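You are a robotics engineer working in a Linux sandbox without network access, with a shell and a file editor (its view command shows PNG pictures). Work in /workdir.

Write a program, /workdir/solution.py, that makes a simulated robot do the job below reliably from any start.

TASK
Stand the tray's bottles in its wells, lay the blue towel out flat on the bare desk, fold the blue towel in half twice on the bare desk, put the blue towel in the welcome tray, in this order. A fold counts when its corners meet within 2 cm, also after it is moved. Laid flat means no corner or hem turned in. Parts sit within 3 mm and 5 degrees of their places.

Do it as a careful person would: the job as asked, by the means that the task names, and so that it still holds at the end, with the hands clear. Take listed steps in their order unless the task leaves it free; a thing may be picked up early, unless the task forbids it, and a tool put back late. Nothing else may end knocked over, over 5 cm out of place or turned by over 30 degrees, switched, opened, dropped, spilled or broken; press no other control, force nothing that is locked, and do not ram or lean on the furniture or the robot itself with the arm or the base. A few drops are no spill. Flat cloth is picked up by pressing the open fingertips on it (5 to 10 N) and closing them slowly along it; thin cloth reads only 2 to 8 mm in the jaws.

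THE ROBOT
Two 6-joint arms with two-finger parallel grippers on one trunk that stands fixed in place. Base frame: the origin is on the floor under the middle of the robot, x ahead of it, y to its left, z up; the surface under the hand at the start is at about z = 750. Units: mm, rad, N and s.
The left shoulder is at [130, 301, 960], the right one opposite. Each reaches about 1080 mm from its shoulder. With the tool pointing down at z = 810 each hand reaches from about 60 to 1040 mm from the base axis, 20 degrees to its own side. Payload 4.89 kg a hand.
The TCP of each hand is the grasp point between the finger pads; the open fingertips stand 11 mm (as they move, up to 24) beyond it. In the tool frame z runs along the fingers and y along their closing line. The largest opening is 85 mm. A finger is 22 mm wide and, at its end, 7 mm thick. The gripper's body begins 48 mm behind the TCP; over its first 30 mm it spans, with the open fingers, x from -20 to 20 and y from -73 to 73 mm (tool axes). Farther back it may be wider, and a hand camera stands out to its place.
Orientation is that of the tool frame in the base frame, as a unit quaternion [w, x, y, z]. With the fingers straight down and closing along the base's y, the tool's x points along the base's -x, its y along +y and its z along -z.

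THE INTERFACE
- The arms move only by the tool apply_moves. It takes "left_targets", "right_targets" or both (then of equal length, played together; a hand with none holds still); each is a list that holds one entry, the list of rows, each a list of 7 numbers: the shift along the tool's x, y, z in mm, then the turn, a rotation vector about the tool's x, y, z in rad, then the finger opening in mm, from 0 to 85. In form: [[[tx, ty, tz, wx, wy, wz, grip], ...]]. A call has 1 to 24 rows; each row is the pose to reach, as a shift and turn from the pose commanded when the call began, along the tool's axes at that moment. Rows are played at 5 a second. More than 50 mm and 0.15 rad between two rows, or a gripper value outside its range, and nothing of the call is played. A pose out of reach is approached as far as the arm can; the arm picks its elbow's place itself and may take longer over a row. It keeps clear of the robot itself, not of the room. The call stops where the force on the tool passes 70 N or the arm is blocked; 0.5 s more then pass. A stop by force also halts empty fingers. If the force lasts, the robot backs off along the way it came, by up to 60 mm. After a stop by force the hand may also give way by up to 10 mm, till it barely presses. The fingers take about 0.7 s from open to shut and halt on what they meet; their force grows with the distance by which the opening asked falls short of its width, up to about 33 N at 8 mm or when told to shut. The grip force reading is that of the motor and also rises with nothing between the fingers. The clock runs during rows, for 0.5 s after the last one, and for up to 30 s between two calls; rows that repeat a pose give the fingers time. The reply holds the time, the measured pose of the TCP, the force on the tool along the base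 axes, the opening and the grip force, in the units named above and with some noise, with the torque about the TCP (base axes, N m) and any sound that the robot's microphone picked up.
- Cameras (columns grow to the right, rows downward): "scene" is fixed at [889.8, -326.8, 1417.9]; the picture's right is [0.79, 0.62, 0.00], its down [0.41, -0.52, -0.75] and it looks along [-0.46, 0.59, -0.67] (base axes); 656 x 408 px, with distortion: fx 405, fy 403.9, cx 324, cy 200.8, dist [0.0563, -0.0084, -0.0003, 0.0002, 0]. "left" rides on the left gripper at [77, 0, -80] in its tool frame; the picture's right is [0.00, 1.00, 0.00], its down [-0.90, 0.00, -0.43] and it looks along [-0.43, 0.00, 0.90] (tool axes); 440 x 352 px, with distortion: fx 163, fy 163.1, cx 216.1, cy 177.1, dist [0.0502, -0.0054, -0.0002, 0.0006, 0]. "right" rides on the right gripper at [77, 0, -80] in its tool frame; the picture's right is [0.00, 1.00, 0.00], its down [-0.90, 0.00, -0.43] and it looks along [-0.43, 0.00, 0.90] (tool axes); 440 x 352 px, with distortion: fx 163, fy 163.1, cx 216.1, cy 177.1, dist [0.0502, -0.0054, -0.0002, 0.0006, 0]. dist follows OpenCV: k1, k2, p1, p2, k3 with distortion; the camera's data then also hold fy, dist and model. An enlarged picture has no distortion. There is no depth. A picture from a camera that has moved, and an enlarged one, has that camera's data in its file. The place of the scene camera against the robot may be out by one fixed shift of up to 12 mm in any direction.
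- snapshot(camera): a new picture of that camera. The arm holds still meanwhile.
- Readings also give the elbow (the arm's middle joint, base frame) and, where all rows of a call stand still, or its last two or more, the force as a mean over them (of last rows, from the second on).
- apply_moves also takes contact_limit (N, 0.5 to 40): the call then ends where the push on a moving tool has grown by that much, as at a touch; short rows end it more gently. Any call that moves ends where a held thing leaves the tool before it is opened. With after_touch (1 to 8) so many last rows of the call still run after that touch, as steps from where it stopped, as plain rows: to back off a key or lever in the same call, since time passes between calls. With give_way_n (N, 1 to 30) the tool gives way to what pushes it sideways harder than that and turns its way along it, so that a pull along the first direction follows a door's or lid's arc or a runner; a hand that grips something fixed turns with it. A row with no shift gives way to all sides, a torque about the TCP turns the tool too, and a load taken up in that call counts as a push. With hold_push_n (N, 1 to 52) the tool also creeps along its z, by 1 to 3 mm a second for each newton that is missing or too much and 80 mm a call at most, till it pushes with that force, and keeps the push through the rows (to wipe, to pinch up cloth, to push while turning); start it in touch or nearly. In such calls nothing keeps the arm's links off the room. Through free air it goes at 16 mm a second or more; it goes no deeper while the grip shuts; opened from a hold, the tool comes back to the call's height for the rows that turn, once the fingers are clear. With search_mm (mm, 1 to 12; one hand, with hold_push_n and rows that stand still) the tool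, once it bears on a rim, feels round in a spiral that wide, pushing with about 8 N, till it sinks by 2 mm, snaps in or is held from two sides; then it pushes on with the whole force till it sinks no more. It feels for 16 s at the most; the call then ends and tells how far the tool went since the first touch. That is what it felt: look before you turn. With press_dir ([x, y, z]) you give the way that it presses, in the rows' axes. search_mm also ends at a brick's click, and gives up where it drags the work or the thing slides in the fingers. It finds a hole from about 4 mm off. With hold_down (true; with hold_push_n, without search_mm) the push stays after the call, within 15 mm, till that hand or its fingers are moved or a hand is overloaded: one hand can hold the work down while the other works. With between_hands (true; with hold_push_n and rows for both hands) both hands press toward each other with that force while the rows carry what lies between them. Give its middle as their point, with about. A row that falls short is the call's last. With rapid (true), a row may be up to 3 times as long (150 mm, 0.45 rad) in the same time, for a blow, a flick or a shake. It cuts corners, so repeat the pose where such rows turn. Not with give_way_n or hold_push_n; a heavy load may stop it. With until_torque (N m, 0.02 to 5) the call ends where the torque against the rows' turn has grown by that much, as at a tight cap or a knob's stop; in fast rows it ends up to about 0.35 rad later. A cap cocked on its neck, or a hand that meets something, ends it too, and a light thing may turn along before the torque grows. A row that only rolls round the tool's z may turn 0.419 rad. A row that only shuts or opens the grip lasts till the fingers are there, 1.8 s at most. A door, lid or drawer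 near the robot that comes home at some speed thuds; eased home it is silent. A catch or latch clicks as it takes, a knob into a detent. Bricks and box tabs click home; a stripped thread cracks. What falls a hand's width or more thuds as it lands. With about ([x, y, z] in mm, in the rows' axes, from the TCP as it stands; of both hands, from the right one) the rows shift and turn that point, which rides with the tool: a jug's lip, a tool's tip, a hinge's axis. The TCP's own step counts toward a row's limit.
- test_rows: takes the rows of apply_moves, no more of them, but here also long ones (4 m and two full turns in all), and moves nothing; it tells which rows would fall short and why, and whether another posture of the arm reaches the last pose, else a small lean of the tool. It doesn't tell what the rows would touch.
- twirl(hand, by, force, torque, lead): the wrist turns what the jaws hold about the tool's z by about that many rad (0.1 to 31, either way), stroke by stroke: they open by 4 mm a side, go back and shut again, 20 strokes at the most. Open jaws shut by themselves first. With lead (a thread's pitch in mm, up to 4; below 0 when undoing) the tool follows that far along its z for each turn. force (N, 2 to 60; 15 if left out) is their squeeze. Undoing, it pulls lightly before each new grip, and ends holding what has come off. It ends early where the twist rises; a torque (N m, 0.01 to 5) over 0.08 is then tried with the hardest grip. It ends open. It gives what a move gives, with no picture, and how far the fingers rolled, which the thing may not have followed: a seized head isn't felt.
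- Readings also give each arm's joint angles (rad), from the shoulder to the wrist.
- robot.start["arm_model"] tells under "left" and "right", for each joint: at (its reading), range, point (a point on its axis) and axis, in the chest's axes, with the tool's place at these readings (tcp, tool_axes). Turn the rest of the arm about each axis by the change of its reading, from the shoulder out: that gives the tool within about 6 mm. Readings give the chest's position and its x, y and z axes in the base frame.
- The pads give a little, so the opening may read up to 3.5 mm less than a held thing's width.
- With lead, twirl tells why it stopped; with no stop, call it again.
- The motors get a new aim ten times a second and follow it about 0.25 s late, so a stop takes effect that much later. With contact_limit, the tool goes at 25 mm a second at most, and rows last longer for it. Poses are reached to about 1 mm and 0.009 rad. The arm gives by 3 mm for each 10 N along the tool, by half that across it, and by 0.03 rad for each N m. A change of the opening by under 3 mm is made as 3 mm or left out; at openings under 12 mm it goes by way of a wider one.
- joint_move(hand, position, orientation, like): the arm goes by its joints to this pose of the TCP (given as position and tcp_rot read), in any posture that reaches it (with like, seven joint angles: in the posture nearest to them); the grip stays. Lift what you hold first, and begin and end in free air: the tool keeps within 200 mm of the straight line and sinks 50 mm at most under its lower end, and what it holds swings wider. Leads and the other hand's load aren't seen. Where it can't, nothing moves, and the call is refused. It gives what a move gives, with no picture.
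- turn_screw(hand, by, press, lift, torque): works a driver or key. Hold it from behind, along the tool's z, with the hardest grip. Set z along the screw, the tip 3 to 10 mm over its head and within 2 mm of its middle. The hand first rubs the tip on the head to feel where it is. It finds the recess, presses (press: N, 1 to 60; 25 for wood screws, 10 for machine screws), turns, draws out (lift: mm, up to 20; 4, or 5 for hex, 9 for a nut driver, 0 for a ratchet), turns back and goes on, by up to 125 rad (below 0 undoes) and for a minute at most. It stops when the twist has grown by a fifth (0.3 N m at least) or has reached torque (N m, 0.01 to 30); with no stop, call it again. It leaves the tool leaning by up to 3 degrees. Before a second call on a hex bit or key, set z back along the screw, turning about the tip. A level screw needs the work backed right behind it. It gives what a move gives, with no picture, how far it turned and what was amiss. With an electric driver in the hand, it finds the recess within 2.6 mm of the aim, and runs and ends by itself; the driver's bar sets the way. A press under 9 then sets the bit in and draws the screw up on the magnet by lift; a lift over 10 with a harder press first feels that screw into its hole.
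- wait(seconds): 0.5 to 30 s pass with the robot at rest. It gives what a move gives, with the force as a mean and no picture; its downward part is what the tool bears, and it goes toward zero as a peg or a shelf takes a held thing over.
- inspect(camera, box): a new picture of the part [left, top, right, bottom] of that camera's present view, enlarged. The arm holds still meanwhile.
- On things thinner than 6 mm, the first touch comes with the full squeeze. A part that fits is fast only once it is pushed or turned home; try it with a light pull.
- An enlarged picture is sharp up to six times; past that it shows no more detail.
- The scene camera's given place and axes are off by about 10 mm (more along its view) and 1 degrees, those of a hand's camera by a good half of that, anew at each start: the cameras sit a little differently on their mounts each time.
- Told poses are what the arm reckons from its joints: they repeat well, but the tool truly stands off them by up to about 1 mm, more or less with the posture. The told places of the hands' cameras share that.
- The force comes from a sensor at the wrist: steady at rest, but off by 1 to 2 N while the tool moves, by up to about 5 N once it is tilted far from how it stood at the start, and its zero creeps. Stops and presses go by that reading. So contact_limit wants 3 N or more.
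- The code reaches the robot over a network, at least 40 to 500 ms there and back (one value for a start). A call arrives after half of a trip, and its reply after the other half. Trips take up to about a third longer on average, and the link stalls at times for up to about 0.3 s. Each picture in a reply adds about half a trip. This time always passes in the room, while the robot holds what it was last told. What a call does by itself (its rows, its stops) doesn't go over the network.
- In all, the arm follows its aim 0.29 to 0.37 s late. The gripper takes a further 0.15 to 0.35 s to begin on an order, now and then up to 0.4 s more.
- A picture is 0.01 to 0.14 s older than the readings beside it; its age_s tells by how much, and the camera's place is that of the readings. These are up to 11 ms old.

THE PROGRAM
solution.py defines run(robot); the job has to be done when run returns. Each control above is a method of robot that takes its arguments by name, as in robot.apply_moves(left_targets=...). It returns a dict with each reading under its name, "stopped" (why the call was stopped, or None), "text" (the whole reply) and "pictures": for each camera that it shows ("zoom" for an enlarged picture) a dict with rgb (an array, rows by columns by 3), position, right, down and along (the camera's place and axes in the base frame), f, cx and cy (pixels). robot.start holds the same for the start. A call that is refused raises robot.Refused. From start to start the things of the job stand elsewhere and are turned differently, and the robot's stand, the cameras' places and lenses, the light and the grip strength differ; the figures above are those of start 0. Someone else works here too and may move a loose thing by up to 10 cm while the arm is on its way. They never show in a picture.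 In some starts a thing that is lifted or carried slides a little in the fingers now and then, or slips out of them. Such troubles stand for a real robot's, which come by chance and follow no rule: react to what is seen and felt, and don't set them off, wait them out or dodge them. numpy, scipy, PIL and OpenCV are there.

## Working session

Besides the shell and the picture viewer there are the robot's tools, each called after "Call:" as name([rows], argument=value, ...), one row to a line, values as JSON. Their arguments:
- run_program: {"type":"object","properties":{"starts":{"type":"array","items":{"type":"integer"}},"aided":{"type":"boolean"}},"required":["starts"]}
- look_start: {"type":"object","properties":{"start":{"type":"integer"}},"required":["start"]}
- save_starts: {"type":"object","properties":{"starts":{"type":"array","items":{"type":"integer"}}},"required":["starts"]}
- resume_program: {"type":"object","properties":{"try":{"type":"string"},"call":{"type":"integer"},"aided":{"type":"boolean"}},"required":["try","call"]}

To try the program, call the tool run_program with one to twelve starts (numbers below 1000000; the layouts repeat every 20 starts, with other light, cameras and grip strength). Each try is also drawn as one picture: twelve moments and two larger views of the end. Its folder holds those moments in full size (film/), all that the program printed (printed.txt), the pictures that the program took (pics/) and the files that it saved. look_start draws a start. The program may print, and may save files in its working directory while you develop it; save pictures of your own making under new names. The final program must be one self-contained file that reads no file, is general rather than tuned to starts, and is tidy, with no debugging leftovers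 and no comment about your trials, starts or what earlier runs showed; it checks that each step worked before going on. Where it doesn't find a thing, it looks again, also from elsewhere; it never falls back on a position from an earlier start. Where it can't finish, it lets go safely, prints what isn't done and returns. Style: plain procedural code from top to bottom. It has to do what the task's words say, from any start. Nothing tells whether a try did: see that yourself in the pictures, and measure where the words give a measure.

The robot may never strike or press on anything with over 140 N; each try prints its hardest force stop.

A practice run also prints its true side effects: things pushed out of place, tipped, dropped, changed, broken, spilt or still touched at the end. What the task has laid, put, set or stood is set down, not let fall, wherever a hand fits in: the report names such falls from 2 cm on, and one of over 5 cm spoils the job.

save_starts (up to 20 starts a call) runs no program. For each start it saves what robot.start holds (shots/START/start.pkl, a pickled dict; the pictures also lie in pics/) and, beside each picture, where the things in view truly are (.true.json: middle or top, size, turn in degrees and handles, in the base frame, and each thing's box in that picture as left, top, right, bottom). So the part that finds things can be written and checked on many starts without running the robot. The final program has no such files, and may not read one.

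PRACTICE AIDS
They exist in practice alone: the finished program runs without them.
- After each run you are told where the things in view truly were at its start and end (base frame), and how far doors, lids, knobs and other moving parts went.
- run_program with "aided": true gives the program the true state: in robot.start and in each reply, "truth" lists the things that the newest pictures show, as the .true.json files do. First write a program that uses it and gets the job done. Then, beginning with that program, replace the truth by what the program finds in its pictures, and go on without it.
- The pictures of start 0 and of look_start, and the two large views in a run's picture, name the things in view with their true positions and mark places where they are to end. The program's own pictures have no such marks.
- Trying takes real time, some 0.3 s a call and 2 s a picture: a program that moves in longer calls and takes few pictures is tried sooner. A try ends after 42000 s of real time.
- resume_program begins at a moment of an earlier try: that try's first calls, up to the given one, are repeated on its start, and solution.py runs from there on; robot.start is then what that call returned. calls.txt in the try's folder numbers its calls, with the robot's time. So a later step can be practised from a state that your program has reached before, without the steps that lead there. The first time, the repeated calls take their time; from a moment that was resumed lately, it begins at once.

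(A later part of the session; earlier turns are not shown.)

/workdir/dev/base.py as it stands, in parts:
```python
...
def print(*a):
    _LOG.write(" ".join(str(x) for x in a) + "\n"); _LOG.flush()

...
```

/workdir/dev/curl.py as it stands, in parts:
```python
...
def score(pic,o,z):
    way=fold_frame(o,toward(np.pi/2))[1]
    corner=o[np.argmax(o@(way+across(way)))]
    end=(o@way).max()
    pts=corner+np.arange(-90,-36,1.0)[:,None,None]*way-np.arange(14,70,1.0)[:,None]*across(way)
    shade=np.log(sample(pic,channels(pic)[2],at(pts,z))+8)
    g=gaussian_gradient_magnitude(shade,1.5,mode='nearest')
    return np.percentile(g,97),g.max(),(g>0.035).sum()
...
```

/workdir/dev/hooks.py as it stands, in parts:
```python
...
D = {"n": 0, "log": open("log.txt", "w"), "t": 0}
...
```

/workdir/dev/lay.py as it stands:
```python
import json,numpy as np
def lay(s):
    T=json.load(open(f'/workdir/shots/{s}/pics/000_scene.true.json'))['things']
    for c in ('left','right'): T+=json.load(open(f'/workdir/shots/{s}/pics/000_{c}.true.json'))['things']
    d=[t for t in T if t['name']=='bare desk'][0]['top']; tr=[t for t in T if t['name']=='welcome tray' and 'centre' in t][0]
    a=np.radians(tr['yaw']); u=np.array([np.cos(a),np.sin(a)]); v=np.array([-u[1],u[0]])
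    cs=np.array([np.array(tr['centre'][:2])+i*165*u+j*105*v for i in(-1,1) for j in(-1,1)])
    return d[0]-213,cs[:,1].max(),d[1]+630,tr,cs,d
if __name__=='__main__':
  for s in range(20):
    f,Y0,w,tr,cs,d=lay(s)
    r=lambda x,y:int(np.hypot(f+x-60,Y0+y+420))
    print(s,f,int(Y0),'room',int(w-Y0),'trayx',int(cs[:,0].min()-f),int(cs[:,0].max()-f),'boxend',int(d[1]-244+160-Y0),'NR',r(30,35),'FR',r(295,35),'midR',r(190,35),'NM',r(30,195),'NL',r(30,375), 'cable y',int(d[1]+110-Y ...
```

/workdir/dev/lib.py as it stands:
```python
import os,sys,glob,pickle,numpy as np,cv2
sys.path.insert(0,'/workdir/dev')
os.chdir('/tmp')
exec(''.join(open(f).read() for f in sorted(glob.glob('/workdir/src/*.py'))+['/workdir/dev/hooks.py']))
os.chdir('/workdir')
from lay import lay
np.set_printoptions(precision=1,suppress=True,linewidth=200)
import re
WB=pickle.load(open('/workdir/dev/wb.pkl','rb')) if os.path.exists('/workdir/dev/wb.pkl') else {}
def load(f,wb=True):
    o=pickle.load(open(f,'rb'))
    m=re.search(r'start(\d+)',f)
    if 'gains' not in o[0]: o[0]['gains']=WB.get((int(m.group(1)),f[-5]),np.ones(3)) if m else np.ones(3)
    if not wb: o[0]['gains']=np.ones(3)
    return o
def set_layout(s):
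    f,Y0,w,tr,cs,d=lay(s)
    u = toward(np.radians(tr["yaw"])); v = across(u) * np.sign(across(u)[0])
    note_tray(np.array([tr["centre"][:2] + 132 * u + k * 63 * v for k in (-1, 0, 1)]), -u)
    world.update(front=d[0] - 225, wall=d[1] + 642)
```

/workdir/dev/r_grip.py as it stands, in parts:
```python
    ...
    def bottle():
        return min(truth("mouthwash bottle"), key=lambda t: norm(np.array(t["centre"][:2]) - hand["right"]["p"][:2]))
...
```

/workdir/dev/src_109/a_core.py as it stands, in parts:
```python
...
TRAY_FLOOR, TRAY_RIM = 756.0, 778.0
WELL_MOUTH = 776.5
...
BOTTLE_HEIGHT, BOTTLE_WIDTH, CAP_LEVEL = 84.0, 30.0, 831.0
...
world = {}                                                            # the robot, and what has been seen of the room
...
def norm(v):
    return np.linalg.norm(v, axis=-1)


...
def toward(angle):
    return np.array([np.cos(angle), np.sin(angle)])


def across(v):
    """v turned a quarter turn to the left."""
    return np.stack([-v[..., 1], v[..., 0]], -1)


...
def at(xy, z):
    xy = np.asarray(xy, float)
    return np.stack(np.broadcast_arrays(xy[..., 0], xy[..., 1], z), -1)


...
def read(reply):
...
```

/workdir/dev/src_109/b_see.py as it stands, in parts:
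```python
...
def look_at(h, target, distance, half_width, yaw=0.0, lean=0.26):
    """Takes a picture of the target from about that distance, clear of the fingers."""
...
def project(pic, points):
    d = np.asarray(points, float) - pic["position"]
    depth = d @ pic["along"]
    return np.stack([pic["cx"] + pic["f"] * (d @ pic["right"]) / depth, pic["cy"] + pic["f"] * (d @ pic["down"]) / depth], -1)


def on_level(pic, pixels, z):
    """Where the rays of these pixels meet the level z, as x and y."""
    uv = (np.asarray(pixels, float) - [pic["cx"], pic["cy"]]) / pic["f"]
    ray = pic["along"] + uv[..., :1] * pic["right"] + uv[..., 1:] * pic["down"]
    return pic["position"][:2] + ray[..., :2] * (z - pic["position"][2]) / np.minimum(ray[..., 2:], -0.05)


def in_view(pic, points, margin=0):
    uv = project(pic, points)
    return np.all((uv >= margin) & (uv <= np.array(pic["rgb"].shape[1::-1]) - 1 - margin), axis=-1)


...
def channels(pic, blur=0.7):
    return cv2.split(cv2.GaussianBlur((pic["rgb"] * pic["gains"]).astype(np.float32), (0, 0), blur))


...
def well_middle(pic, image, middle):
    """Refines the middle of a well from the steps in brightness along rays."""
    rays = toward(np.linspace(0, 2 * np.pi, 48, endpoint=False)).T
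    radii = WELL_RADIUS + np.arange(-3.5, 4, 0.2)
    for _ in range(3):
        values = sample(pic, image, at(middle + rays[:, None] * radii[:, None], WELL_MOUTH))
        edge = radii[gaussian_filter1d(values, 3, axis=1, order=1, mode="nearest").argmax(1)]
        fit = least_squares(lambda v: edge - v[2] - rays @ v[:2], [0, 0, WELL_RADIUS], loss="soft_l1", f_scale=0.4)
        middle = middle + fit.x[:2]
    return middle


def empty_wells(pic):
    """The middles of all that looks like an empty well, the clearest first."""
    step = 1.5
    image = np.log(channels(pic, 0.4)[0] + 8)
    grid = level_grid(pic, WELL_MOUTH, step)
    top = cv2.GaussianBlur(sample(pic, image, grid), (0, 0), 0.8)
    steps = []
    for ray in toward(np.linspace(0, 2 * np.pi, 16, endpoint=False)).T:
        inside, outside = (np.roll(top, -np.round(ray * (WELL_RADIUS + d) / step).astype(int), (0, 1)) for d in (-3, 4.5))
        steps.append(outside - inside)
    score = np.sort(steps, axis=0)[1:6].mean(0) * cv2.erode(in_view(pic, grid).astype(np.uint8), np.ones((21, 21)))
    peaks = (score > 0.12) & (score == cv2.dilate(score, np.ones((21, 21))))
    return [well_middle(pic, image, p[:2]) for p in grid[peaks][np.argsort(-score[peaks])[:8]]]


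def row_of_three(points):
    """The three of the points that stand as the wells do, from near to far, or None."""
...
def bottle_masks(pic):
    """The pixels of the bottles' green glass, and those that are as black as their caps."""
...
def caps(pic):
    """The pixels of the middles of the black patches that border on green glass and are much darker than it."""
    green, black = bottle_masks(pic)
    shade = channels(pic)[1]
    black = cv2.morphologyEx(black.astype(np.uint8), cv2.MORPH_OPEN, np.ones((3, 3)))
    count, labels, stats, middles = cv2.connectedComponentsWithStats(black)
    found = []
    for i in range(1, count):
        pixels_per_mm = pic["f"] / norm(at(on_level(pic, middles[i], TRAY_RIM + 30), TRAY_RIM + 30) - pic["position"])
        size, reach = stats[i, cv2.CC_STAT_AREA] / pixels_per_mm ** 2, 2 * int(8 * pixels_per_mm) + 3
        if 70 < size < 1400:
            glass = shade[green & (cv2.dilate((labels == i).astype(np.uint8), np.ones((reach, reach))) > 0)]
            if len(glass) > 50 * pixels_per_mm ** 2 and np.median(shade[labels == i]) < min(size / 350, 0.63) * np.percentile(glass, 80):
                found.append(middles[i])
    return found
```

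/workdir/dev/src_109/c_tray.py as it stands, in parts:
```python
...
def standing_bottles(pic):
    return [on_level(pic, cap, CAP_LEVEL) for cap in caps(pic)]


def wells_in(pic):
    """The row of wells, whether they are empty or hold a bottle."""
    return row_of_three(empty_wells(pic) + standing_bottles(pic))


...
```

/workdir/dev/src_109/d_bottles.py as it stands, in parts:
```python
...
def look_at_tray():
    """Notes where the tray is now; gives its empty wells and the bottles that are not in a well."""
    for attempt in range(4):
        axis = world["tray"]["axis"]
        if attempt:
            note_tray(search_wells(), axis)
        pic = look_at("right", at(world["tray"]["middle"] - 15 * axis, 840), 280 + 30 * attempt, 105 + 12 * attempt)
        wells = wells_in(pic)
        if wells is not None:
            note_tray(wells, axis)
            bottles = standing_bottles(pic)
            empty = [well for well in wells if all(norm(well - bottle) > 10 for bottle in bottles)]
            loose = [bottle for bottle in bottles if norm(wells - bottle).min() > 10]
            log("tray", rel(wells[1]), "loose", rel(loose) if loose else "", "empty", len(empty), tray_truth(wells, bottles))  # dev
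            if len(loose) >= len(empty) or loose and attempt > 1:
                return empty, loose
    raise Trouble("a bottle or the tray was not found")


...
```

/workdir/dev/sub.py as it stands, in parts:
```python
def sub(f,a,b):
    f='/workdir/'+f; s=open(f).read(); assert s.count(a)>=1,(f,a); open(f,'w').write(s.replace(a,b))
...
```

```bash
cd /workdir && cat > dev/cap691.py <<'EOF'
exec(open('/workdir/dev/lib.py').read())
import json
def mk(f):
    j=json.load(open(f[:-3]+'json'))
    return {**{k:np.array(v) if isinstance(v,list) else v for k,v in j.items()},'rgb':cv2.imread(f)[:,:,::-1].copy(),'gains':np.array([1,1,1.03])}
tiles=[]
for n in (102,143,147,153,177,186,203,205):
    pic=mk(f'runs/109_start691/pics/{n:03d}_zoom.png')
    green, black = bottle_masks(pic)
    r,shade,b = channels(pic)
    black = cv2.morphologyEx(black.astype(np.uint8), cv2.MORPH_OPEN, np.ones((3, 3)))
    count, labels, stats, middles = cv2.connectedComponentsWithStats(black)
    for i in range(1,count):
        ppm = pic["f"] / norm(at(on_level(pic, middles[i], TRAY_RIM + 30), TRAY_RIM + 30) - pic["position"])
        size, reach = stats[i, cv2.CC_STAT_AREA] / ppm ** 2, 2 * int(8 * ppm) + 3
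        p=on_level(pic,middles[i],CAP_LEVEL)
        if size>40 and abs(p[1]+215)<25 and 400<p[0]<620:
            glass = shade[green & (cv2.dilate((labels == i).astype(np.uint8), np.ones((reach, reach))) > 0)]
            print(n,p,round(size),round(len(glass)/ppm**2),round(float(np.median(shade[labels==i])),1),round(float(np.percentile(glass,80)),1) if len(glass) else 0)
    u,v=project(pic,at([560,-212],810)).astype(int); k=int(60*pic['f']/norm(at([560,-212],810)-pic['position']))
    im=np.clip(pic['rgb'][:,:,::-1]*3.0,0,255).astype(np.uint8); m=im.copy(); m[green]=(0,255,0); m[black>0]=(0,0,255)
    crop=lambda a: cv2.resize(cv2.getRectSubPix(a,(2*k,2*k),(float(u),float(v))),(240,240))
    tiles.append(np.vstack([crop(im),crop(m)]))
cv2.imwrite('view/a.png',np.hstack(tiles))
EOF
python3 dev/cap691.py
```

```text
102 [ 414.5 -201. ] 728 363 25.3 82.0
102 [ 479.7 -206.2] 584 393 25.8 74.9
102 [ 546.1 -211.6] 557 365 30.4 51.5
102 [ 610.2 -214.1] 43 0 10.9 0
143 [ 430.8 -208.2] 693 309 30.4 97.9
143 [ 496.7 -210.1] 578 386 31.5 84.3
143 [ 562.6 -212.9] 544 358 36.5 54.3
143 [ 591.4 -198.4] 150 0 36.4 0
147 [ 430.4 -207.8] 630 350 29.8 91.9
147 [ 496.3 -210.2] 528 345 30.1 80.9
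147 [ 553.2 -190.3] 94 246 50.5 47.4
147 [ 562.  -211.7] 558 384 35.5 49.6
147 [ 594.3 -203.2] 285 0 34.7 0
153 [ 429.  -209.5] 850 315 26.3 83.6
153 [ 493.7 -211.1] 684 348 27.2 52.4
153 [ 559.  -212.8] 615 334 26.4 44.6
177 [ 523.9 -218.3] 643 419 27.9 78.5
177 [ 537.2 -192.2] 123 189 48.2 68.6
177 [ 590.  -214.9] 558 304 27.0 41.3
186 [ 523.9 -218.2] 623 413 29.7 82.8
186 [ 537.3 -193.3] 133 212 52.9 71.4
186 [ 590.1 -213.8] 606 364 28.8 42.7
203 [ 524.  -218.3] 640 413 29.4 82.3
203 [ 538.6 -193.1] 93 152 51.3 73.9
203 [ 583.9 -192.5] 89 282 45.3 43.1
203 [ 590.4 -215.1] 564 330 29.2 45.1
205 [ 523.5 -220.3] 604 237 30.2 66.9
205 [ 589.4 -216.2] 495 144 25.6 35.4
```

View /workdir/view/a.png

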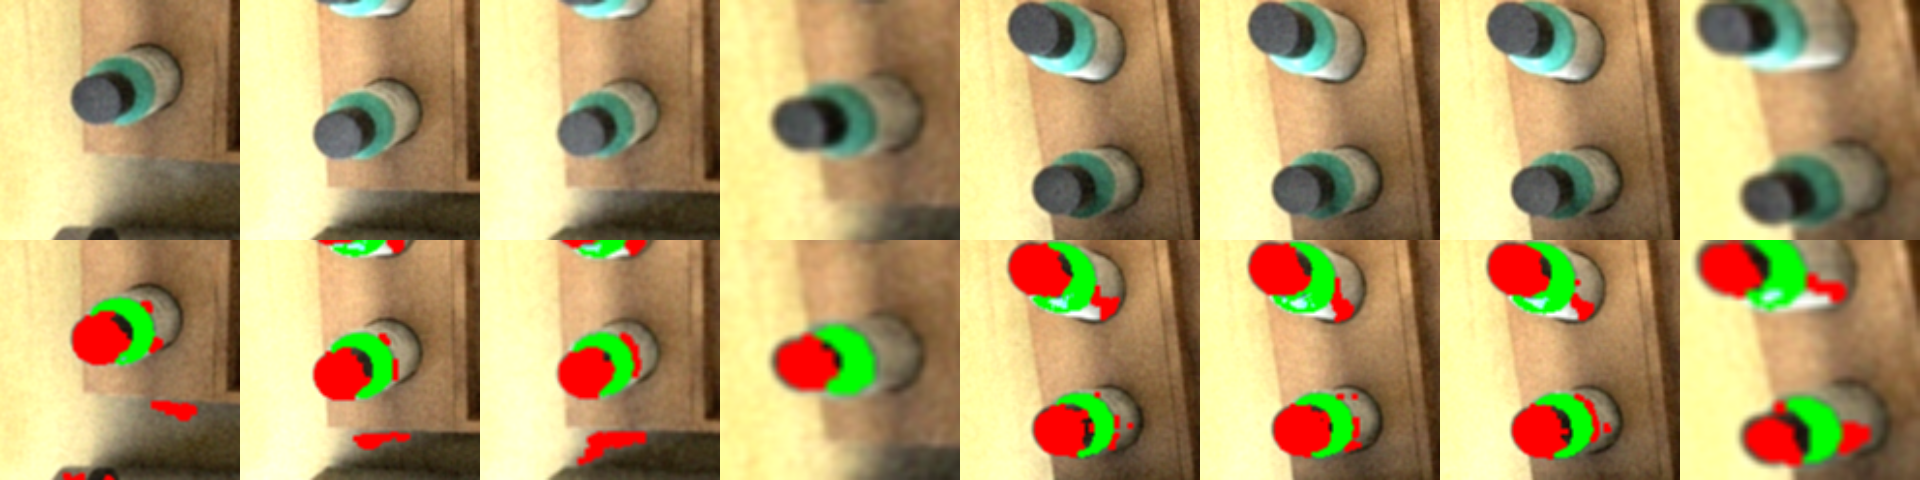

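```bash
cd /workdir && cat > dev/capev3.py <<'EOF'
exec(open('/workdir/dev/lib.py').read())
from multiprocessing import Pool
def one(f):
    try: pic,tr,hd,w=load(f)
    except Exception: return []
    if not tr: return []
    B=[t for t in tr if t['name']=='mouthwash bottle']
    if not B or any(5<t['tilt']<80 or t['tilt']<=5 and abs(t['centre'][2]-798)>3 for t in B): return []
    if pic['position'][2]<940: return []
    S=[t for t in B if t['tilt']<=5]; Ly=[t for t in B if t['tilt']>5]
    green, black = bottle_masks(pic)
    shade = channels(pic)[1]
    black = cv2.morphologyEx(black.astype(np.uint8), cv2.MORPH_OPEN, np.ones((3, 3)))
    count, labels, stats, middles = cv2.connectedComponentsWithStats(black)
    depth=cv2.distanceTransform(black,cv2.DIST_L2,5)
    res=[]
    for i in range(1,count):
        ppm = pic["f"] / norm(at(on_level(pic, middles[i], TRAY_RIM + 30), TRAY_RIM + 30) - pic["position"])
        size, reach = stats[i, cv2.CC_STAT_AREA] / ppm ** 2, 2 * int(8 * ppm) + 3
        if 70<size<1400:
            glass = shade[green & (cv2.dilate((labels == i).astype(np.uint8), np.ones((reach, reach))) > 0)]
            if len(glass)>50*ppm**2:
                c=middles[i]
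                lab=1 if any(norm(on_level(pic,c,831)-t['centre'][:2])<8 for t in S) else 2 if any(25<norm(on_level(pic,c,778)-t['centre'][:2])<50 for t in Ly) else 0
                res.append((f,lab,size,np.median(shade[labels==i])/np.percentile(glass,80),depth[labels==i].max()/ppm,len(glass)/ppm**2,ppm,*c))
    return res
if __name__=='__main__':
    fs=sorted(glob.glob('runs/*/*_r.pkl'))
    with Pool(2) as p: R=[x for r in p.map(one,fs,chunksize=20) for x in r]
    pickle.dump(R,open('/tmp/capev3.pkl','wb'))
    A=np.array([r[1:] for r in R]); np.set_printoptions(precision=2)
    for lab in (0,1,2):
        print(lab,(A[:,0]==lab).sum())
        for i,n in enumerate(['size','ratio','radius','glass']):
            print('  ',n,np.percentile(A[A[:,0]==lab,i+1],[0,0.5,2,10,50,90,98,99.5,100]))
    for r in sorted(R,key=lambda r:r[3]):
        if 0.58<r[3]<1.0 and r[4]>7.5: print(r[0],np.round(r[1:],2).tolist())
EOF
time OMP_NUM_THREADS=1 timeout 500 python3 dev/capev3.py | head -120
```

```text
0 1269
   size [  70.15   70.85   72.46   81.12  172.72  574.3  1190.21 1271.47 1376.68]
   ratio [0.16 0.2  0.23 0.28 0.71 0.93 1.37 1.5  2.04]
   radius [ 1.67  2.06  2.31  2.84  4.69 11.77 14.86 16.3  16.53]
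   glass [ 50.08  52.14  55.16  68.92 180.46 374.76 463.42 505.61 544.73]
1 5467
   size [  75.78  120.09  247.9   389.07  475.09  623.83  765.78  841.24 1136.36]
   ratio [0.15 0.2  0.23 0.26 0.35 0.46 0.53 0.59 0.68]
   radius [ 2.32  6.05  8.57 10.25 11.43 12.53 13.28 13.83 16.31]
   glass [ 52.09  87.2  117.16 154.65 335.81 436.43 483.57 509.98 562.19]
2 155
   size [109.22 115.77 137.13 184.82 204.76 235.14 243.96 297.1  298.45]
   ratio [0.22 0.22 0.23 0.25 0.29 0.31 0.38 0.43 0.43]
   radius [4.5  4.55 4.73 5.7  6.51 7.11 7.8  8.28 8.29]
   glass [158.09 160.65 163.39 175.95 194.62 211.78 225.58 234.4  245.89]
runs/076_start131/068_r.pkl [1.0, 498.83, 0.58, 11.81, 346.46, 1.02, 71.83, 236.52]
runs/100_start446/037_r.pkl [0.0, 1246.62, 0.58, 9.03, 174.84, 2.48, 350.33, 312.99]
runs/076_start131/231_r.pkl [1.0, 555.17, 0.58, 11.79, 402.62, 1.02, 74.17, 234.24]
runs/069_start103/082_r.pkl [1.0, 519.56, 0.58, 11.82, 336.02, 1.01, 69.43, 237.79]
runs/100_start443/208_r.pkl [1.0, 530.23, 0.59, 11.84, 373.31, 1.01, 83.16, 233.41]
runs/100_start446/116_r.pkl [1.0, 448.93, 0.59, 11.4, 313.31, 1.03, 129.78, 281.65]
runs/100_start446/081_r.pkl [1.0, 492.98, 0.59, 11.11, 365.14, 1.04, 142.35, 282.52]
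runs/076_start131/137_r.pkl [1.0, 504.64, 0.59, 11.4, 355.48, 1.02, 72.22, 234.91]
runs/100_start446/065_r.pkl [1.0, 495.53, 0.59, 11.29, 372.57, 1.04, 140.44, 280.04]
runs/076_start131/120_r.pkl [1.0, 531.8, 0.59, 11.77, 382.2, 1.02, 72.78, 234.12]
runs/100_start446/151_r.pkl [1.0, 464.88, 0.59, 11.57, 327.0, 1.04, 128.18, 282.76]
runs/103_start557/009_r.pkl [1.0, 463.07, 0.59, 9.7, 265.12, 1.75, 169.68, 176.15]
runs/069_start103/170_r.pkl [1.0, 589.8, 0.59, 12.4, 429.03, 1.02, 75.75, 237.99]
runs/069_start103/152_r.pkl [1.0, 519.32, 0.6, 11.82, 316.06, 1.01, 69.23, 240.05]
runs/069_start103/066_r.pkl [1.0, 548.11, 0.6, 12.22, 356.32, 1.01, 70.54, 235.44]
runs/076_start131/108_r.pkl [1.0, 517.58, 0.6, 11.78, 375.63, 1.02, 71.8, 234.32]
runs/099_start457/009_r.pkl [1.0, 490.02, 0.6, 11.2, 300.3, 1.75, 166.94, 181.87]
runs/094_start207/037_r.pkl [0.0, 1173.8, 0.6, 8.91, 135.17, 2.69, 362.88, 298.91]
runs/098_start417/054_r.pkl [0.0, 1111.97, 0.62, 9.05, 247.87, 2.47, 50.93, 294.57]
runs/099_start433/003_r.pkl [1.0, 433.98, 0.62, 10.17, 433.98, 0.59, 194.24, 148.21]
runs/099_start437/009_r.pkl [1.0, 442.74, 0.62, 9.75, 281.66, 1.76, 186.07, 188.15]
runs/106_start657/009_r.pkl [1.0, 400.44, 0.63, 9.4, 275.63, 1.77, 190.63, 183.92]
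runs/093_start157/009_r.pkl [1.0, 335.13, 0.63, 8.09, 247.77, 1.75, 181.59, 179.89]
runs/076_start137/009_r.pkl [1.0, 402.11, 0.63, 9.32, 274.77, 1.76, 186.2, 178.45]
runs/092_start157/009_r.pkl [1.0, 333.68, 0.64, 8.32, 250.66, 1.75, 181.45, 178.83]
runs/098_start411/003_r.pkl [0.0, 602.69, 0.64, 11.89, 291.25, 0.59, 215.39, 136.72]
runs/094_start217/009_r.pkl [1.0, 404.4, 0.64, 8.76, 274.57, 1.76, 179.04, 180.34]
runs/091_start157/009_r.pkl [1.0, 323.31, 0.65, 7.97, 248.32, 1.76, 182.18, 177.72]
runs/018_start11/003_r.pkl [1.0, 523.51, 0.66, 11.18, 330.79, 0.59, 223.31, 136.64]
runs/015_start11/003_r.pkl [1.0, 537.4, 0.66, 11.87, 333.36, 0.59, 223.39, 136.37]
runs/100_start446/051_r.pkl [1.0, 449.67, 0.67, 13.48, 107.65, 1.48, 15.04, 335.68]
runs/019_start11/003_r.pkl [1.0, 517.25, 0.68, 11.17, 321.84, 0.59, 224.14, 136.68]
runs/035_start11/003_r.pkl [1.0, 517.25, 0.68, 11.17, 321.84, 0.59, 224.14, 136.68]
runs/094_start213/003_r.pkl [0.0, 509.85, 0.68, 11.15, 174.72, 0.59, 189.49, 154.26]
runs/100_start451/003_r.pkl [1.0, 453.76, 0.68, 10.17, 336.01, 0.59, 217.85, 141.97]
runs/094_start214/037_r.pkl [0.0, 936.58, 0.69, 10.1, 108.34, 2.43, 363.99, 301.24]
runs/061_start0/037_r.pkl [0.0, 765.15, 0.74, 10.07, 99.6, 2.48, 352.93, 298.83]
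runs/098_start408/037_r.pkl [0.0, 841.69, 0.76, 9.33, 123.38, 2.46, 346.48, 299.19]
runs/069_start101/003_r.pkl [0.0, 427.54, 0.79, 9.25, 281.86, 0.56, 298.61, 139.68]
runs/092_start115/009_r.pkl [0.0, 347.32, 0.81, 7.6, 273.05, 1.66, 361.69, 167.52]
runs/091_start141/003_r.pkl [0.0, 543.81, 0.81, 8.26, 275.44, 0.53, 338.62, 170.75]
runs/076_start126/052_r.pkl [0.0, 336.38, 0.83, 10.84, 79.29, 1.55, 9.06, 323.76]
runs/093_start141/003_r.pkl [0.0, 532.49, 0.83, 8.25, 292.69, 0.53, 338.82, 170.86]
runs/098_start408/005_r.pkl [0.0, 338.87, 0.83, 7.55, 303.36, 1.14, 401.48, 209.22]
runs/094_start201/003_r.pkl [0.0, 461.05, 0.84, 7.78, 271.81, 0.54, 330.4, 171.21]
runs/092_start115/027_r.pkl [0.0, 498.08, 0.84, 7.87, 374.18, 0.64, 388.08, 163.9]
runs/106_start657/054_r.pkl [0.0, 838.09, 0.84, 8.58, 115.08, 2.42, 39.02, 296.02]
runs/106_start640/027_r.pkl [0.0, 413.82, 0.86, 8.08, 185.07, 0.69, 327.85, 172.84]
runs/019_start0/005_r.pkl [0.0, 348.37, 0.87, 7.9, 364.56, 1.14, 413.29, 185.56]
runs/019_start11/009_r.pkl [0.0, 446.63, 0.88, 7.7, 409.69, 1.64, 375.54, 160.2]
runs/018_start0/005_r.pkl [0.0, 357.82, 0.88, 7.9, 350.88, 1.14, 412.11, 185.69]
runs/035_start0/005_r.pkl [0.0, 357.82, 0.88, 7.9, 350.88, 1.14, 412.11, 185.69]
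runs/099_start437/055_r.pkl [0.0, 860.83, 0.89, 9.78, 147.84, 2.49, 46.61, 301.31]
runs/099_start433/009_r.pkl [0.0, 436.75, 0.92, 8.26, 365.13, 1.65, 367.29, 154.37]
runs/098_start414/009_r.pkl [0.0, 461.26, 0.96, 7.86, 278.04, 1.63, 371.63, 141.99]
runs/106_start640/027_r.pkl [0.0, 485.08, 0.99, 7.8, 307.14, 0.64, 382.28, 140.07]
real	0m39.069s
user	0m34.911s
sys	0m4.821s
```

```bash
cd /workdir && cat > /tmp/ed.py <<'EOF'
exec(open('/workdir/dev/sub.py').read())
sub('src/b_see.py','''    """Refines the middle of a well from the steps in brightness along rays."""''','''    """Refines the middle of a well from the steps in brightness along rays; None if they do not lie on a circle."""''')
sub('src/b_see.py','''        middle = middle + fit.x[:2]
    return middle
''','''        middle = middle + fit.x[:2]
    D["round"] = np.mean(np.abs(fit.fun) < 1.2)  # dev
    return middle if np.mean(np.abs(fit.fun) < 1.2) > D.get("roundness", 0.7) else None
''')
sub('src/b_see.py','''    return [well_middle(pic, image, p[:2]) for p in grid[peaks][np.argsort(-score[peaks])[:8]]]
''','''    middles = [well_middle(pic, image, p[:2]) for p in grid[peaks][np.argsort(-score[peaks])[:10]]]
    return [middle for middle in middles if middle is not None]
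''')
EOF
python3 /tmp/ed.py && cat > dev/wellev3.py <<'EOF'
exec(open('/workdir/dev/lib.py').read())
from multiprocessing import Pool
import json
D['roundness']=-1
_wm=well_middle; Q=[]
def well_middle(*a):
    m=_wm(*a); Q.append((m,D['round'])); return m
def feats(pic):
    Q.clear(); empty_wells(pic); return list(Q)
def one(f):
    try: pic,tr,hd,w=load(f)
    except Exception: return []
    if not tr: return []
    T=[t for t in tr if t['name']=='welcome tray' and 'centre' in t]
    if not T: return []
    a=np.radians(T[0]['yaw']); c=np.array(T[0]['centre'][:2])+132*toward(a)
    W=np.array([c+k*63.5*across(toward(a)) for k in (-1,0,1)])
    if not in_view(pic,at(W,WELL_MOUTH)).any(): return []
    B=[np.array(t['centre'][:2]) for t in tr if t['name']=='mouthwash bottle']
    res=[]
    for m,x in feats(pic):
        d=norm(W-m); k=d.argmin()
        lab=0 if d[k]>12 else 2 if any(norm(b-W[k])<12 for b in B) else 1
        if lab==0 and any(norm(on_level(pic,project(pic,at(b,z)),WELL_MOUTH)-m)<20 for b in B for z in (765,780,800,830)): lab=3
        if lab==0 and d[k]<30: continue
        res.append((f,lab,x,*m))
    return res
def mk(f):
    j=json.load(open(f[:-3]+'json'))
    return {**{k:np.array(v) if isinstance(v,list) else v for k,v in j.items()},'rgb':cv2.imread(f)[:,:,::-1].copy(),'gains':np.array([1,1,1.03])}
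if __name__=='__main__':
    for n in (83,102,124,143,145,156):
        print(n,[(m.round().tolist(),round(x,2)) for m,x in feats(mk(f'runs/109_start691/pics/{n:03d}_zoom.png')) if abs(m[1]+208)<12])
    fs=sorted(glob.glob('runs/*/*_[rl].pkl'))
    fs=[f for f in fs if os.path.basename(f)[:-6].isdigit() and int(os.path.basename(f)[:-6])<(130 if f[-5]=='r' else 30)]
    import random; random.seed(1); random.shuffle(fs); fs=fs[:2200]
    with Pool(2) as p: R=[x for r in p.map(one,fs,chunksize=20) for x in r]
    pickle.dump(R,open('/tmp/wellev.pkl','wb'))
    A=np.array([r[1:] for r in R]); np.set_printoptions(precision=2)
    for lab in (0,1,2,3): print(lab,(A[:,0]==lab).sum(),np.percentile(A[A[:,0]==lab,1],[0,0.1,0.5,2,10,50,90,98,99.5,100]))
    for r in sorted([r for r in R if r[1]==1 and r[2]<0.78],key=lambda r:r[2]): print(r[0],round(r[2],2))
    print([round(np.mean(A[A[:,0]==0,1]>t),3) for t in (0.6,0.65,0.7,0.75,0.8)])
EOF
time OMP_NUM_THREADS=1 timeout 400 python3 dev/wellev3.py
```

```text
83 [([416.0, -199.0], np.float64(1.0)), ([624.0, -208.0], np.float64(0.44))]
102 [([620.0, -204.0], np.float64(0.35))]
124 [([497.0, -208.0], np.float64(1.0)), ([561.0, -209.0], np.float64(0.79)), ([627.0, -214.0], np.float64(0.35))]
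143 [([619.0, -208.0], np.float64(0.46))]
145 [([618.0, -205.0], np.float64(0.54))]
156 [([617.0, -212.0], np.float64(0.42))]
0 2723 [0.19 0.21 0.23 0.29 0.38 0.5  0.69 0.79 0.85 0.92]
1 3843 [0.52 0.62 0.81 0.88 0.96 1.   1.   1.   1.   1.  ]
2 42 [0.29 0.29 0.29 0.29 0.36 0.62 0.75 0.8  0.82 0.83]
3 2718 [0.23 0.24 0.27 0.33 0.42 0.62 0.83 0.92 0.98 1.  ]
runs/103_start538/035_r.pkl 0.52
runs/061_start17/037_r.pkl 0.56
runs/012_start17/001_r.pkl 0.62
runs/013_start17/001_r.pkl 0.62
runs/018_start17/037_r.pkl 0.62
runs/103_start557/009_r.pkl 0.65
runs/069_start102/011_r.pkl 0.69
runs/092_start138/009_r.pkl 0.69
runs/094_start217/021_l.pkl 0.71
runs/076_start137/016_l.pkl 0.73
runs/094_start218/009_r.pkl 0.77
[np.float64(0.247), np.float64(0.144), np.float64(0.09), np.float64(0.043), np.float64(0.02)]
real	0m51.099s
user	1m19.667s
sys	0m4.159s
```

```bash
cd /workdir && cat > /tmp/ed.py <<'EOF'
exec(open('/workdir/dev/sub.py').read())
sub('src/b_see.py','''    D["round"] = np.mean(np.abs(fit.fun) < 1.2)  # dev
''','')
sub('src/b_see.py','''D.get("roundness", 0.7)''','0.7')
sub('src/b_see.py','''    """The pixels of the middles of the black patches that border on green glass and are much darker than it."""''',
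'''    """The pixels of the middles of the black patches that border on green glass and are darker than it: much so, unless round."""''')
sub('src/b_see.py','''    count, labels, stats, middles = cv2.connectedComponentsWithStats(black)
''','''    count, labels, stats, middles = cv2.connectedComponentsWithStats(black)
    depth = cv2.distanceTransform(black, cv2.DIST_L2, 5)
''')
sub('src/b_see.py','''            if len(glass) > 50 * pixels_per_mm ** 2 and np.median(shade[labels == i]) < min(size / 350, 0.63) * np.percentile(glass, 80):
''','''            radius = depth[labels == i].max() / pixels_per_mm
            brightest = 0.82 if radius > 9.5 and size < 5.5 * radius ** 2 else min(size / 350, 0.63)
            if len(glass) > 50 * pixels_per_mm ** 2 and np.median(shade[labels == i]) < brightest * np.percentile(glass, 80):
''')
sub('src/c_tray.py','''    """The row of wells, whether they are empty or hold a bottle."""
    return row_of_three(empty_wells(pic) + standing_bottles(pic))
''','''    """The row of wells, whether they are empty or hold a bottle; in doubt, the row nearest to where they last were."""
    points = empty_wells(pic) + standing_bottles(pic)
    if "tray" in world:
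        points.sort(key=lambda point: norm(world["tray"]["wells"] - point).min())
    return row_of_three(points)
''')
sub('src/d_bottles.py','''        pic = look_at("right", at(world["tray"]["middle"] - 15 * axis, 840), 280 + 30 * attempt, 105 + 12 * attempt)
''','''        try:
            pic = look_at("right", at(world["tray"]["middle"] - 15 * axis, 840), 280 + 30 * attempt, 105 + 12 * attempt)
        except Trouble:
            continue
''')
EOF
python3 /tmp/ed.py && python3 dev/w691.py 109_start691 41 61 83 102 124 143 145 147 149 151 153 156 177 179 186 188 195 197 203 205 212 214 221 223 225 227 229 231 238 240 247 249 251 253 | sed 's/empty.*caps/caps/'; sed -i 's/Pool(8)/Pool(2)/' dev/capev.py; OMP_NUM_THREADS=1 python3 dev/capev.py
```

```text
[[ 418.4 -198.9]
 [ 482.8 -204.1]
 [ 546.5 -209. ]]
[0.999, 1.0, 1.029]
41 caps [[471.0, -110.0], [479.0, 37.0], [519.0, -40.0]] row [[416.0, -200.0], [481.0, -205.0], [545.0, -210.0]]
61 caps [[479.0, 37.0], [519.0, -39.0], [547.0, -212.0]] row [[416.0, -199.0], [481.0, -204.0], [547.0, -212.0]]
83 caps [[480.0, -206.0], [479.0, 37.0], [546.0, -212.0]] row [[416.0, -199.0], [480.0, -206.0], [546.0, -212.0]]
102 caps [[414.0, -201.0], [480.0, -206.0], [546.0, -212.0]] row [[414.0, -201.0], [480.0, -206.0], [546.0, -212.0]]
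124 caps [[430.0, -208.0], [531.0, -70.0], [561.0, -211.0]] row [[430.0, -208.0], [497.0, -208.0], [561.0, -209.0]]
143 caps [[431.0, -208.0], [497.0, -210.0], [563.0, -213.0]] row [[431.0, -208.0], [497.0, -210.0], [563.0, -213.0]]
145 caps [[429.0, -209.0], [494.0, -211.0], [559.0, -212.0]] row [[429.0, -209.0], [494.0, -211.0], [559.0, -212.0]]
147 caps [[430.0, -208.0], [496.0, -210.0], [562.0, -212.0]] row [[430.0, -208.0], [496.0, -210.0], [562.0, -212.0]]
149 caps [[429.0, -210.0], [494.0, -212.0], [560.0, -213.0]] row [[429.0, -210.0], [494.0, -212.0], [560.0, -213.0]]
151 caps [[431.0, -207.0], [496.0, -210.0], [561.0, -212.0]] row [[431.0, -207.0], [496.0, -210.0], [561.0, -212.0]]
153 caps [[429.0, -209.0], [494.0, -211.0], [559.0, -213.0]] row [[429.0, -209.0], [494.0, -211.0], [559.0, -213.0]]
156 caps [[430.0, -206.0], [495.0, -209.0], [560.0, -212.0]] row [[430.0, -206.0], [495.0, -209.0], [560.0, -212.0]]
177 caps [[524.0, -218.0], [561.0, -68.0], [590.0, -215.0]] row [[460.0, -221.0], [524.0, -218.0], [590.0, -215.0]]
179 caps [[523.0, -221.0], [560.0, -71.0], [589.0, -216.0]] row [[459.0, -222.0], [523.0, -221.0], [589.0, -216.0]]
186 caps [[524.0, -218.0], [561.0, -68.0], [590.0, -214.0]] row [[460.0, -221.0], [524.0, -218.0], [590.0, -214.0]]
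188 caps [[523.0, -220.0], [560.0, -71.0], [589.0, -216.0]] row [[459.0, -222.0], [523.0, -220.0], [589.0, -216.0]]
195 caps [[524.0, -218.0], [561.0, -68.0], [590.0, -215.0]] row [[460.0, -221.0], [524.0, -218.0], [590.0, -215.0]]
197 caps [[523.0, -220.0], [560.0, -71.0], [587.0, -214.0]] row [[459.0, -222.0], [523.0, -220.0], [587.0, -214.0]]
203 caps [[524.0, -218.0], [561.0, -68.0], [590.0, -215.0]] row [[460.0, -221.0], [524.0, -218.0], [590.0, -215.0]]
205 caps [[524.0, -220.0], [560.0, -71.0], [589.0, -216.0]] row [[459.0, -222.0], [524.0, -220.0], [589.0, -216.0]]
212 caps [[524.0, -219.0], [561.0, -68.0], [590.0, -214.0]] row [[460.0, -221.0], [524.0, -219.0], [590.0, -214.0]]
214 caps [[523.0, -220.0], [560.0, -71.0], [588.0, -216.0]] row [[459.0, -222.0], [523.0, -220.0], [588.0, -216.0]]
221 caps [[524.0, -218.0], [561.0, -68.0], [590.0, -214.0]] row [[460.0, -221.0], [524.0, -218.0], [590.0, -214.0]]
223 caps [[523.0, -221.0], [560.0, -71.0], [590.0, -216.0]] row [[460.0, -222.0], [523.0, -221.0], [590.0, -216.0]]
225 caps [[525.0, -218.0], [563.0, -68.0], [591.0, -214.0]] row [[461.0, -221.0], [525.0, -218.0], [591.0, -214.0]]
227 caps [[523.0, -220.0], [560.0, -71.0], [588.0, -217.0]] row [[459.0, -222.0], [523.0, -220.0], [588.0, -217.0]]
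229 caps [[524.0, -218.0], [563.0, -69.0], [591.0, -215.0]] row [[461.0, -222.0], [524.0, -218.0], [591.0, -215.0]]
231 caps [[523.0, -220.0], [560.0, -71.0], [589.0, -216.0]] row [[459.0, -222.0], [523.0, -220.0], [589.0, -216.0]]
238 caps [[525.0, -219.0], [562.0, -68.0], [591.0, -215.0]] row [[461.0, -221.0], [525.0, -219.0], [591.0, -215.0]]
240 caps [[523.0, -220.0], [560.0, -71.0], [589.0, -217.0]] row [[459.0, -222.0], [523.0, -220.0], [589.0, -217.0]]
247 caps [[525.0, -219.0], [562.0, -68.0], [592.0, -215.0]] row [[461.0, -221.0], [525.0, -219.0], [592.0, -215.0]]
249 caps [[523.0, -220.0], [560.0, -71.0], [588.0, -215.0]] row [[459.0, -222.0], [523.0, -220.0], [588.0, -215.0]]
251 caps [[525.0, -218.0], [562.0, -68.0], [591.0, -214.0]] row [[461.0, -221.0], [525.0, -218.0], [591.0, -214.0]]
253 caps [[523.0, -220.0], [560.0, -71.0], [588.0, -214.0]] row [[459.0, -222.0], [523.0, -220.0], [588.0, -214.0]]
3108 [9166  158  207   10   78  201    0  132]
```

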